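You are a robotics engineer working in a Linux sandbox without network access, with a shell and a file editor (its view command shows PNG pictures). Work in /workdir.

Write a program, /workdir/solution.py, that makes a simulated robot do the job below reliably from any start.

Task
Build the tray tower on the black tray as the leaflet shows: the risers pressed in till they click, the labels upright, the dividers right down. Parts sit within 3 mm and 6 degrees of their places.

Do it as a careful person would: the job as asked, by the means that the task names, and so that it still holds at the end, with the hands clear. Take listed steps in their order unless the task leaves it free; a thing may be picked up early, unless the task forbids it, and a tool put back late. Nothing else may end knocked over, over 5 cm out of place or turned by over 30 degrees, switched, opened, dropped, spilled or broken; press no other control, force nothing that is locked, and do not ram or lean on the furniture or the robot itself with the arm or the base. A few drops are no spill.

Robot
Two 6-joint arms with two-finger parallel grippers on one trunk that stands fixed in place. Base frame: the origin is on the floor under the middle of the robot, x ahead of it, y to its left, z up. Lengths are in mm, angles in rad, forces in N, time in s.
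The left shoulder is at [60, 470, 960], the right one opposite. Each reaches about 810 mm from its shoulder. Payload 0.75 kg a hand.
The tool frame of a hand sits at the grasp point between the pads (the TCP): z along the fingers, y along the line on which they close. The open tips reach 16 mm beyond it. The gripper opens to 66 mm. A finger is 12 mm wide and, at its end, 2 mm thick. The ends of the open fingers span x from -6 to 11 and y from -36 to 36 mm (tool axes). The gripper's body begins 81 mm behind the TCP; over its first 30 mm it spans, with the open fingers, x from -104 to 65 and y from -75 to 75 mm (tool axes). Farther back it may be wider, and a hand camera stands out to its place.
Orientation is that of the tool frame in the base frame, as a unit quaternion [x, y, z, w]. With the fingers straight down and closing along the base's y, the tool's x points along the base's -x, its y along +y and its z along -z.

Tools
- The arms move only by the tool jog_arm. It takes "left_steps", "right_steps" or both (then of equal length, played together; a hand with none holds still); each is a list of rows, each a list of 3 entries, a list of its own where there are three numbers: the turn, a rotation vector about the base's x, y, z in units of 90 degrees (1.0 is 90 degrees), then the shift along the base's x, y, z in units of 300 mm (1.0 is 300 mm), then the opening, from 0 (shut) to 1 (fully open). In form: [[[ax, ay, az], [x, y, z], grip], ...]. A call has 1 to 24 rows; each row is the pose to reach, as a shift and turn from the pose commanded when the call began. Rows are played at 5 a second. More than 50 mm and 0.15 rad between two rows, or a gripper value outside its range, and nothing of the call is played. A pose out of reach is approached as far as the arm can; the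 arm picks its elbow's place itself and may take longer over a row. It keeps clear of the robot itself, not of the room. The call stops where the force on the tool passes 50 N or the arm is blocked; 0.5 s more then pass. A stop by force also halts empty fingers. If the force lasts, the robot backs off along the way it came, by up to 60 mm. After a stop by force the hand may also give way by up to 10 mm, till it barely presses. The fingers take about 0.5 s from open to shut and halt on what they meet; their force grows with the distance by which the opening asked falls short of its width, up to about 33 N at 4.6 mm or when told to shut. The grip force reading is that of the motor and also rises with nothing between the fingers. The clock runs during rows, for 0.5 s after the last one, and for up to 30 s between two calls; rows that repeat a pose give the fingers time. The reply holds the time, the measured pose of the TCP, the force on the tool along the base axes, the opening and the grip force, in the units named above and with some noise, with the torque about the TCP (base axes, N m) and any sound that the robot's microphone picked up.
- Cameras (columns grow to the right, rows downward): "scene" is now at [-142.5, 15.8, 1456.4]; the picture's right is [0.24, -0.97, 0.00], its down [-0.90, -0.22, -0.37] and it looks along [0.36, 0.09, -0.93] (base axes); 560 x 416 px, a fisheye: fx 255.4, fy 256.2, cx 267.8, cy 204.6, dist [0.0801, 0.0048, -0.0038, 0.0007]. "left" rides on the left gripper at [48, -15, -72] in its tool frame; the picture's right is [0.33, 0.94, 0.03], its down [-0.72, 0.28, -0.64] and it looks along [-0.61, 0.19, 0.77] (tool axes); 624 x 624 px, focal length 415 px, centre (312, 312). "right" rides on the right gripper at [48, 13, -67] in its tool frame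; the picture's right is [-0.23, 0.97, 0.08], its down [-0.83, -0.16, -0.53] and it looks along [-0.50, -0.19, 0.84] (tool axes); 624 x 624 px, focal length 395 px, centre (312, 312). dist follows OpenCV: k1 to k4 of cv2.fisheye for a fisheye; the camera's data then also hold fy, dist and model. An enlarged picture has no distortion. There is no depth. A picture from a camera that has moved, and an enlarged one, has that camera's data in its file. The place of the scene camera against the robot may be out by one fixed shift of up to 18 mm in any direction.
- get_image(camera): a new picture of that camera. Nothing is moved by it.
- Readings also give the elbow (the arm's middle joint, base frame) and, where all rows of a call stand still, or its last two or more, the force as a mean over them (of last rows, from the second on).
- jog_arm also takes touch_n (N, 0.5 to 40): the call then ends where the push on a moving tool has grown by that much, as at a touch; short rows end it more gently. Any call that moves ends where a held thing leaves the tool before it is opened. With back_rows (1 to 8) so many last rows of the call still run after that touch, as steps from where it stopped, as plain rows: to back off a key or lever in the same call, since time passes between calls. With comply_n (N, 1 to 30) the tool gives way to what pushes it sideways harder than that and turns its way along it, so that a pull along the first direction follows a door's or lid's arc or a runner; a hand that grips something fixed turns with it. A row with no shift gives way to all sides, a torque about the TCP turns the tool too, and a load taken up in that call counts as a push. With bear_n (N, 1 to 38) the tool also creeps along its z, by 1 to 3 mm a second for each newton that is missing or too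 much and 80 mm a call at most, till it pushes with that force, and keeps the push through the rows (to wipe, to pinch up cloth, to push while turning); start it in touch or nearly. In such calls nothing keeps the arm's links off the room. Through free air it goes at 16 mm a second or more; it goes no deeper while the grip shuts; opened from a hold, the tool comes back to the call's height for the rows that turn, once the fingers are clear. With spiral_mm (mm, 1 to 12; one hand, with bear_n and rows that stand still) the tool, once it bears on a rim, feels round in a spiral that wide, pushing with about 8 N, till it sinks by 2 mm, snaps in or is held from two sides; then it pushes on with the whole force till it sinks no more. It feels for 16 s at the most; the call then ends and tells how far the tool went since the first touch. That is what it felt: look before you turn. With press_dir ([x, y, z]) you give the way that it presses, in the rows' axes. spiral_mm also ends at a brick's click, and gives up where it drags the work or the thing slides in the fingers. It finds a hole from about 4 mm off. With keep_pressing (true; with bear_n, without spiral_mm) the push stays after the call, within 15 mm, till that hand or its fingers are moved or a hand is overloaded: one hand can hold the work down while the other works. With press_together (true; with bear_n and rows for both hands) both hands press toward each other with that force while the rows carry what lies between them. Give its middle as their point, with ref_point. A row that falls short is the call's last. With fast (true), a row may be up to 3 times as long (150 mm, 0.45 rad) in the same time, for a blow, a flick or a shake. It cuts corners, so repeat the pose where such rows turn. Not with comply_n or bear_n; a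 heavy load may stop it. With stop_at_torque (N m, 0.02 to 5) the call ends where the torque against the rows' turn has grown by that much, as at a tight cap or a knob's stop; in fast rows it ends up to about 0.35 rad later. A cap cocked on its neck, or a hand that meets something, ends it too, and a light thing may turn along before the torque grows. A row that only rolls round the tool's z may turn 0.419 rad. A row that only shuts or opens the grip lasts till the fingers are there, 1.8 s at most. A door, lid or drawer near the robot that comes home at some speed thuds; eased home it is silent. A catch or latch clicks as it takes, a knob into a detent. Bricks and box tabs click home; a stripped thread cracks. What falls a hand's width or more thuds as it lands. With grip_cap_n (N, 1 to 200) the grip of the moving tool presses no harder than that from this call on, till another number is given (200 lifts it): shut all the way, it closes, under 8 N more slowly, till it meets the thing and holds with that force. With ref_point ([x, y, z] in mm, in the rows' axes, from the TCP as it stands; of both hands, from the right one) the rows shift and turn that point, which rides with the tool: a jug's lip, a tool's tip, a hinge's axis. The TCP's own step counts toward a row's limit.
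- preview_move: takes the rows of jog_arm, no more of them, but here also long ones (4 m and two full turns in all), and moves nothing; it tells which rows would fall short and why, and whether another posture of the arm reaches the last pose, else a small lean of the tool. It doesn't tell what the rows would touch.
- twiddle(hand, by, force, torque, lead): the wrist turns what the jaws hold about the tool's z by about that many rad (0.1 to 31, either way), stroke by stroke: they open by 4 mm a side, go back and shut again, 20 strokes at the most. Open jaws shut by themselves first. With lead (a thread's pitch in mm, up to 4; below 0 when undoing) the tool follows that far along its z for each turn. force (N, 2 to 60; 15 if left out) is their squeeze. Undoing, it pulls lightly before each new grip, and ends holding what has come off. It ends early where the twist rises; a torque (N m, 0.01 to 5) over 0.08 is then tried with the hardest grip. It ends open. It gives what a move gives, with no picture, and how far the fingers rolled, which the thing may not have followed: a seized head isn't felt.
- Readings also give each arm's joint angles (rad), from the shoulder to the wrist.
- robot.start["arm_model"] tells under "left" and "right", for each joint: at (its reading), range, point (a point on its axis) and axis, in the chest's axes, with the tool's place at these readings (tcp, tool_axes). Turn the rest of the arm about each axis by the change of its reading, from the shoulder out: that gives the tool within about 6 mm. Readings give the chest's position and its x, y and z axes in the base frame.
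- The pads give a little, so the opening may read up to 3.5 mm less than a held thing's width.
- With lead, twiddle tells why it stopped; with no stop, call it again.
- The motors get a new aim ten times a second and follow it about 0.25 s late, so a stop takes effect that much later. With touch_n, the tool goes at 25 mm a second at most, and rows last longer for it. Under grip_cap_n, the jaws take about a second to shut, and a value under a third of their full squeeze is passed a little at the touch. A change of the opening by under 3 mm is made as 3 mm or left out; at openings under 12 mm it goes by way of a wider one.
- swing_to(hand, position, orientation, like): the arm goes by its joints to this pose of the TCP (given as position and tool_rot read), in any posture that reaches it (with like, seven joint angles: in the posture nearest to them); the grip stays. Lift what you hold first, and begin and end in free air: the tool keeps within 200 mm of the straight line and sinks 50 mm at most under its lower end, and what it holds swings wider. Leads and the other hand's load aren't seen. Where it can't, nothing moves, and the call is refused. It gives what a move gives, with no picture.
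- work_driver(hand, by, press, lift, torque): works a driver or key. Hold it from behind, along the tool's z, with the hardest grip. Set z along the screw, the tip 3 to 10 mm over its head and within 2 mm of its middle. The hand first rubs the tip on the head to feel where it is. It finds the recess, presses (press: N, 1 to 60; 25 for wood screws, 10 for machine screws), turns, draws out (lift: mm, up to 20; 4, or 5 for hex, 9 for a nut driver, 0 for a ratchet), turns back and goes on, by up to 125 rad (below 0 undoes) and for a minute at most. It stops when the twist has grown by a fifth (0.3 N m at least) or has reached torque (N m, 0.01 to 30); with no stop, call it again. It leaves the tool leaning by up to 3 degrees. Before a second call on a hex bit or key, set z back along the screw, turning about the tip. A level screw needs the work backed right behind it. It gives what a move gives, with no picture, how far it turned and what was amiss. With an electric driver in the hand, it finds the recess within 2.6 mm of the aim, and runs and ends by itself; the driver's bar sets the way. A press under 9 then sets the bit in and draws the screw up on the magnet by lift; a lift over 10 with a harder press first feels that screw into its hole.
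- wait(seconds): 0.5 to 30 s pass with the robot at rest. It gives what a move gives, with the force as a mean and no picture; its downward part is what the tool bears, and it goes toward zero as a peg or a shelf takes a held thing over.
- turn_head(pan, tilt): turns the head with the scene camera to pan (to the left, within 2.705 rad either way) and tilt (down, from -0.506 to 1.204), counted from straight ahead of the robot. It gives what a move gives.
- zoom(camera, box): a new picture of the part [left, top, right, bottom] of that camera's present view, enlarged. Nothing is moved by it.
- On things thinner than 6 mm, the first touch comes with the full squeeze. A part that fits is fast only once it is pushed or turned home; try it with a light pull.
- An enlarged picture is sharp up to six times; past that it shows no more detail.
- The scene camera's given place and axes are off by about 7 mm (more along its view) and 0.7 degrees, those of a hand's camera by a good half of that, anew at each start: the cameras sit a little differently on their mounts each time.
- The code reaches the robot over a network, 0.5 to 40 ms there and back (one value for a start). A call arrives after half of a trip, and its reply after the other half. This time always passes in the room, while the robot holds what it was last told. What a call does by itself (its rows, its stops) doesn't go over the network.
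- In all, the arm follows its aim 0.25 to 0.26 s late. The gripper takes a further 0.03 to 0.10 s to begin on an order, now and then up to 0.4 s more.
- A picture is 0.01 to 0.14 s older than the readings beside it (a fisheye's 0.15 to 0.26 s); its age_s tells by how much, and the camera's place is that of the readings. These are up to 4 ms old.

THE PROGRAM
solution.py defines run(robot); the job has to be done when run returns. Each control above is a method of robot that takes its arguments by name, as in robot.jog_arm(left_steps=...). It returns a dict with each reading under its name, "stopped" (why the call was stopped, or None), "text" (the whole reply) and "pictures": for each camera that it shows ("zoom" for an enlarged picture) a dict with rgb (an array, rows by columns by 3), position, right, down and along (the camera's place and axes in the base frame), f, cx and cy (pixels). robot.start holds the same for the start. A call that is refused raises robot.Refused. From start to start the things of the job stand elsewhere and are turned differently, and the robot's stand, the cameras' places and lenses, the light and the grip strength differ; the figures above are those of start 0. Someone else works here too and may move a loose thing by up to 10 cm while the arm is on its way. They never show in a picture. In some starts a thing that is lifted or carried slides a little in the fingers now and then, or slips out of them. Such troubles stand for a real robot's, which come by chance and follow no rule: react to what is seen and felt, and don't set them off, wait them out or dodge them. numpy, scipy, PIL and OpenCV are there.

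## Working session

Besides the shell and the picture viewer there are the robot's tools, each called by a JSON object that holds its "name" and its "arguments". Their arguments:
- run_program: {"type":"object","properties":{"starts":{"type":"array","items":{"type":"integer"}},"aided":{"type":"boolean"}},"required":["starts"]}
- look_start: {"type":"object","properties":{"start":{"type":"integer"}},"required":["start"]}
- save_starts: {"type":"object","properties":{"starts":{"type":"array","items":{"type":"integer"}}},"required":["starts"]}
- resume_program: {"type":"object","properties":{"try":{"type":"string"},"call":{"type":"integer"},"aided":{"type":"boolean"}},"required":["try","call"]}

Start 0 reads:
time_s: 0.0
left_position: [376.8, 438.0, 986.3]
left_tool_rot: [0.0, 1.0, 0.0, -0.006]
left_force: [-0.8, 1.3, -0.2]
left_moment: [0.02, 0.01, 0.0]
left_grip_width: 66.0
left_gripper_force: 0.1
left_joint angles: [0.099, -0.093, 0.0, 1.927, 0.002, 1.321, 0.098]
left_elbow: [91.0, 467.0, 1264.2]
right_position: [351.8, 11.0, 958.9]
right_tool_rot: [-0.003, 1.0, -0.009, -0.005]
right_force: [-1.2, -1.6, -1.2]
right_moment: [0.07, -0.01, -0.04]
right_grip_width: 66.0
right_gripper_force: 0.1
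right_joint angles: [1.026, 0.908, 0.0, 0.461, 0.0, 1.794, 1.019]
right_elbow: [201.9, -237.1, 1097.9]
chest position: [0.1, 0.2, 960.0]
chest axes: [[1.0, 0.0, 0.0], [0.0, 1.0, 0.0], [0.0, 0.0, 1.0]]
head pan, tilt: [0.241, 1.19]
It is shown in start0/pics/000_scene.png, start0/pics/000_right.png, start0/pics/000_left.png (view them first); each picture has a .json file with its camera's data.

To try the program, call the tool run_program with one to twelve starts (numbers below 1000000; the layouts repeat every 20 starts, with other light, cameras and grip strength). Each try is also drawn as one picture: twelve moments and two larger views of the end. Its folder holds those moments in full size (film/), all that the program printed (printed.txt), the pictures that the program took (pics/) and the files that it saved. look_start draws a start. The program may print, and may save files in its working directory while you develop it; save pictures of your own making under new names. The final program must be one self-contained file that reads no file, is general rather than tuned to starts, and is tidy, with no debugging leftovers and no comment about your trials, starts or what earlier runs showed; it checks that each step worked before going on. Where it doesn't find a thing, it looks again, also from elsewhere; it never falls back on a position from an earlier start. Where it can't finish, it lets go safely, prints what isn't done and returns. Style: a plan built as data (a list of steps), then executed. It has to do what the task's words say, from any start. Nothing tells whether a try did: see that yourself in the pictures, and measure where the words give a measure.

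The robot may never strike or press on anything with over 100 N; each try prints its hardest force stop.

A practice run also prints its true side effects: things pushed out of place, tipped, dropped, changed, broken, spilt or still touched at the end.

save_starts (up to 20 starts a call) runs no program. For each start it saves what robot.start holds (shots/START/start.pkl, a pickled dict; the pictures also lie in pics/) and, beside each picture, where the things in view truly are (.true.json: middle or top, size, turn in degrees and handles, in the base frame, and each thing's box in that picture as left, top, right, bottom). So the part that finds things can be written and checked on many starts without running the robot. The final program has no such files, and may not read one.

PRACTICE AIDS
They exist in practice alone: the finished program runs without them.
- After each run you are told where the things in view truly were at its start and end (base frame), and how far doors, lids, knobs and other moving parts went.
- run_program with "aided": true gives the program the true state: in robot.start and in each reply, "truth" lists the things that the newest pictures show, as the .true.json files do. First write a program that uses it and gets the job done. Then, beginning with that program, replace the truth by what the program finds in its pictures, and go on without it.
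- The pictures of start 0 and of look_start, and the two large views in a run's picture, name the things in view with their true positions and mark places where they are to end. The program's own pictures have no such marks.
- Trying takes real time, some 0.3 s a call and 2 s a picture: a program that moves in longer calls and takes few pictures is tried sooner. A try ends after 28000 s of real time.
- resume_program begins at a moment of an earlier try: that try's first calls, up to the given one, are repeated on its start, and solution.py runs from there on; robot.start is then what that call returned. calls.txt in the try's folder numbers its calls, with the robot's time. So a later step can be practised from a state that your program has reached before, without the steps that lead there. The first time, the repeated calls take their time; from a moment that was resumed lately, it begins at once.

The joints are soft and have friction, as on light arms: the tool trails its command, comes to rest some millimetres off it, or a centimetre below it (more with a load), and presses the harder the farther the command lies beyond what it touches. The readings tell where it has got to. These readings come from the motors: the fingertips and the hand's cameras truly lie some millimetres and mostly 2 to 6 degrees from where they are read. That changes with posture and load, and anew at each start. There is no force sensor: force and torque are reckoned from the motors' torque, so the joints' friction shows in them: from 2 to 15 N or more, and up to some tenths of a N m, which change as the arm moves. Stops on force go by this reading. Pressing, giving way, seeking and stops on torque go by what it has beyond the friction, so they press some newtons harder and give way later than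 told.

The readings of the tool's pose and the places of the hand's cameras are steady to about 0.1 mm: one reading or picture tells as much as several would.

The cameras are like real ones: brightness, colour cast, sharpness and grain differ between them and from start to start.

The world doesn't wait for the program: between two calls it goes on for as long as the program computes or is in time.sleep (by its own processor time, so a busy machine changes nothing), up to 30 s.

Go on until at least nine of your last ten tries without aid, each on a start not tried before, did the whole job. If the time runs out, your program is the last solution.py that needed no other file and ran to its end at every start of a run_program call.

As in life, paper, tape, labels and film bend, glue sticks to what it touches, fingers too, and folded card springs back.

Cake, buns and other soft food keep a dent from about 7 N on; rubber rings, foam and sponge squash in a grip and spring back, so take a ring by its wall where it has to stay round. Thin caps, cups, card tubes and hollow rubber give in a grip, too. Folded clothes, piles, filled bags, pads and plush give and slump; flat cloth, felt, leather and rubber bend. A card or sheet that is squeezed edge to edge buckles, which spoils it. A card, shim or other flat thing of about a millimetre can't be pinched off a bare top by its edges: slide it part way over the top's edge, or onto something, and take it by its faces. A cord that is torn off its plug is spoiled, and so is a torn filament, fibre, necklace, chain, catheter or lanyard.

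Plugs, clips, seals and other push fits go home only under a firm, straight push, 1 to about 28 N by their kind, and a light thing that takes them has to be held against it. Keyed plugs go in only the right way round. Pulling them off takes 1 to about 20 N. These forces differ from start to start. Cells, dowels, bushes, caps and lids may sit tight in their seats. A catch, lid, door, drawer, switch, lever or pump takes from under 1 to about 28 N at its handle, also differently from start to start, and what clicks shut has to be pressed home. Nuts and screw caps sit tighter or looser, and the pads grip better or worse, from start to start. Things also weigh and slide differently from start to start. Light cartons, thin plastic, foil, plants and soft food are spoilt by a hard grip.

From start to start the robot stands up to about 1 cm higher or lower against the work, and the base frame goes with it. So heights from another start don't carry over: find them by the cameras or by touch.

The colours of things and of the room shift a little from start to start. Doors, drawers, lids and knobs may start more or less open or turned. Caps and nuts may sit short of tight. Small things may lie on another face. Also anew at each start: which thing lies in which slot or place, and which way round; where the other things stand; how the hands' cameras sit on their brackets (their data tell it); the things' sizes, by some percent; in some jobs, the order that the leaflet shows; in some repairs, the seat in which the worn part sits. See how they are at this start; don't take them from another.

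```bash
cd /workdir; ls -laR . | head -50; cat start0/pics/*.json; nproc; free -g; python3 -c "import cv2, scipy, numpy; print(cv2.__version__, scipy.__version__, numpy.__version__)"; python3 --version; pip list 2>/dev/null
```

```text
.:
total 16
drwxr-xr-x  4 agent agent 4096 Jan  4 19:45 .
drwxr-xr-x 22 root  root  4096 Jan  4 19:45 ..
drwxr-xr-x  2 agent agent 4096 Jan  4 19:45 pics
drwxr-xr-x  3 agent agent 4096 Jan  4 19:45 start0

./pics:
total 8
drwxr-xr-x 2 agent agent 4096 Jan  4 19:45 .
drwxr-xr-x 4 agent agent 4096 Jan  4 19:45 ..

./start0:
total 12
drwxr-xr-x 3 agent agent 4096 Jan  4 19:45 .
drwxr-xr-x 4 agent agent 4096 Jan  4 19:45 ..
drwxr-xr-x 2 agent agent 4096 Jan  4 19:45 pics

./start0/pics:
total 1228
drwxr-xr-x 2 agent agent   4096 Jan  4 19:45 .
drwxr-xr-x 3 agent agent   4096 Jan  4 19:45 ..
-rw-r--r-- 1 agent agent    192 Jan  1  1970 000_left.json
-rw-r--r-- 1 agent agent 392701 Jan  1  1970 000_left.png
-rw-r--r-- 1 agent agent    197 Jan  1  1970 000_right.json
-rw-r--r-- 1 agent agent 549828 Jan  1  1970 000_right.png
-rw-r--r-- 1 agent agent    271 Jan  1  1970 000_scene.json
-rw-r--r-- 1 agent agent 287173 Jan  1  1970 000_scene.png
{"position": [328.9, 423.9, 1059.5], "right": [-0.3344, 0.942, -0.0271], "down": [0.726, 0.2758, 0.63], "along": [0.601, 0.1911, -0.7762], "f": 415.3, "cx": 312.0, "cy": 312.0, "age_s": 0.108}{"position": [303.0, 24.9, 1025.2], "right": [0.2276, 0.9689, -0.0964], "down": [0.8387, -0.1448, 0.5248], "along": [0.4946, -0.2002, -0.8458], "f": 395.2, "cx": 312.0, "cy": 312.0, "age_s": 0.113}{"position": [-142.5, 15.8, 1456.4], "right": [0.2383, -0.9712, 0.0], "down": [-0.9018, -0.2212, -0.3713], "along": [0.3606, 0.0885, -0.9285], "f": 255.4, "cx": 267.8, "cy": 204.6, "fy": 256.2, "dist": [0.0801, 0.0048, -0.0038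, 0.0007], "model": "fisheye", "age_s": 0.23}2
               total        used        free      shared  buff/cache   available
Mem:               3           0           3           0           0           3
Swap:              0           0           0
4.12.0 1.16.1 2.3.5
Python 3.13.15
```

View /workdir/start0/pics/000_scene.png

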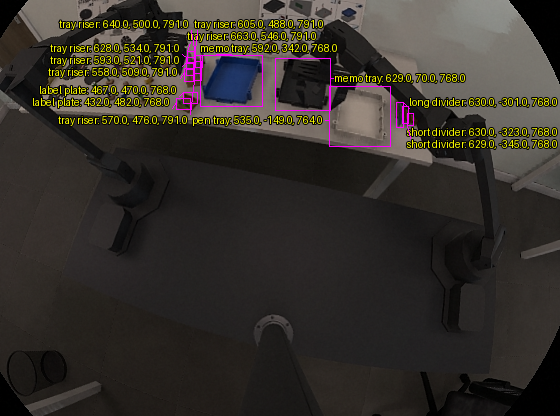

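View /workdir/start0/pics/000_right.png

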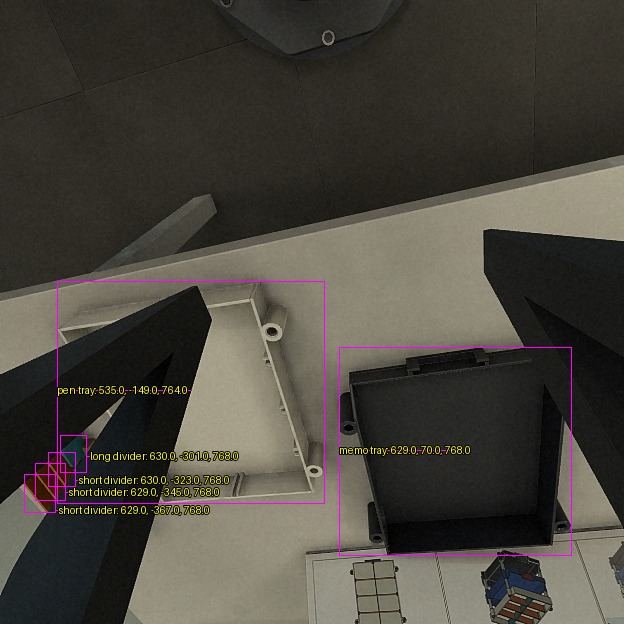

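View /workdir/start0/pics/000_left.png

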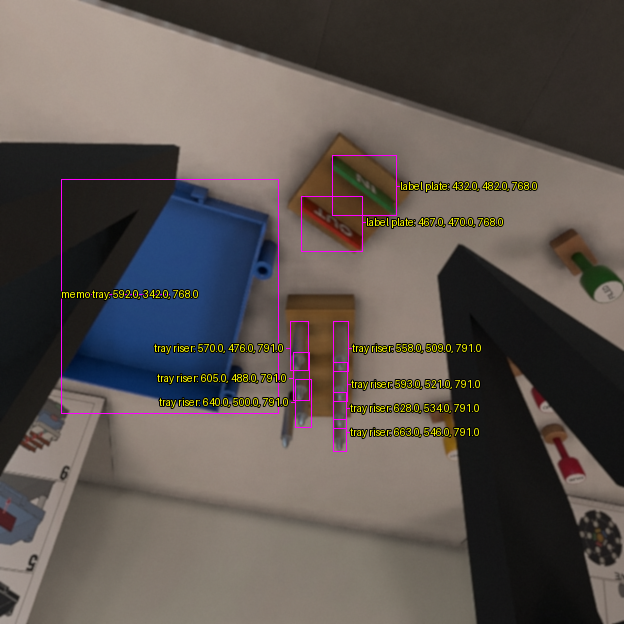

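{"name": "save_starts", "arguments": {"starts": [0,1,2,3,4,5,6,7,8,9,10,11,12,13,14,15,16,17,18,19]}}

```text
shots/0: start.pkl, pics/000_scene.true.json, pics/000_right.true.json, pics/000_left.true.json
shots/1: start.pkl, pics/000_scene.true.json, pics/000_right.true.json, pics/000_left.true.json
shots/2: start.pkl, pics/000_scene.true.json, pics/000_right.true.json, pics/000_left.true.json
shots/3: start.pkl, pics/000_scene.true.json, pics/000_right.true.json, pics/000_left.true.json
shots/4: start.pkl, pics/000_scene.true.json, pics/000_right.true.json, pics/000_left.true.json
shots/5: start.pkl, pics/000_scene.true.json, pics/000_right.true.json, pics/000_left.true.json
shots/6: start.pkl, pics/000_scene.true.json, pics/000_right.true.json, pics/000_left.true.json
shots/7: start.pkl, pics/000_scene.true.json, pics/000_right.true.json, pics/000_left.true.json
shots/8: start.pkl, pics/000_scene.true.json, pics/000_right.true.json, pics/000_left.true.json
shots/9: start.pkl, pics/000_scene.true.json, pics/000_right.true.json, pics/000_left.true.json
shots/10: start.pkl, pics/000_scene.true.json, pics/000_right.true.json, pics/000_left.true.json
shots/11: start.pkl, pics/000_scene.true.json, pics/000_right.true.json, pics/000_left.true.json
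shots/12: start.pkl, pics/000_scene.true.json, pics/000_right.true.json, pics/000_left.true.json
shots/13: start.pkl, pics/000_scene.true.json, pics/000_right.true.json, pics/000_left.true.json
shots/14: start.pkl, pics/000_scene.true.json, pics/000_right.true.json, pics/000_left.true.json
shots/15: start.pkl, pics/000_scene.true.json, pics/000_right.true.json, pics/000_left.true.json
shots/16: start.pkl, pics/000_scene.true.json, pics/000_right.true.json, pics/000_left.true.json
shots/17: start.pkl, pics/000_scene.true.json, pics/000_right.true.json, pics/000_left.true.json
shots/18: start.pkl, pics/000_scene.true.json, pics/000_right.true.json, pics/000_left.true.json
shots/19: start.pkl, pics/000_scene.true.json, pics/000_right.true.json, pics/000_left.true.json
```

{"name": "look_start", "arguments": {"start": 1}}

```text
time_s: 0.0
left_position: [406.5, 271.1, 1013.7]
left_tool_rot: [0.001, 1.0, 0.003, -0.007]
left_force: [0.3, -0.5, -0.1]
left_moment: [0.0, -0.01, 0.0]
left_grip_width: 66.0
left_gripper_force: 0.1
left_joint angles: [0.52, 0.154, 0.0, 1.531, 0.002, 1.473, 0.518]
left_elbow: [150.9, 417.9, 1247.0]
right_position: [349.0, -49.1, 1014.5]
right_tool_rot: [-0.002, 1.0, -0.007, -0.004]
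right_force: [0.4, 0.9, 0.6]
right_moment: [-0.03, 0.02, 0.01]
right_grip_width: 66.0
right_gripper_force: 0.0
right_joint angles: [0.969, 0.59, 0.0, 0.853, 0.0, 1.716, 0.963]
right_elbow: [183.0, -292.1, 1176.1]
chest position: [-0.1, 0.0, 960.0]
chest axes: [[1.0, 0.0, 0.0], [0.0, 1.0, 0.0], [0.0, 0.0, 1.0]]
head pan, tilt: [-0.11, 1.08]
pictures: runs/002_start1/pics/000_scene.png, runs/002_start1/pics/000_right.png, runs/002_start1/pics/000_left.png
```

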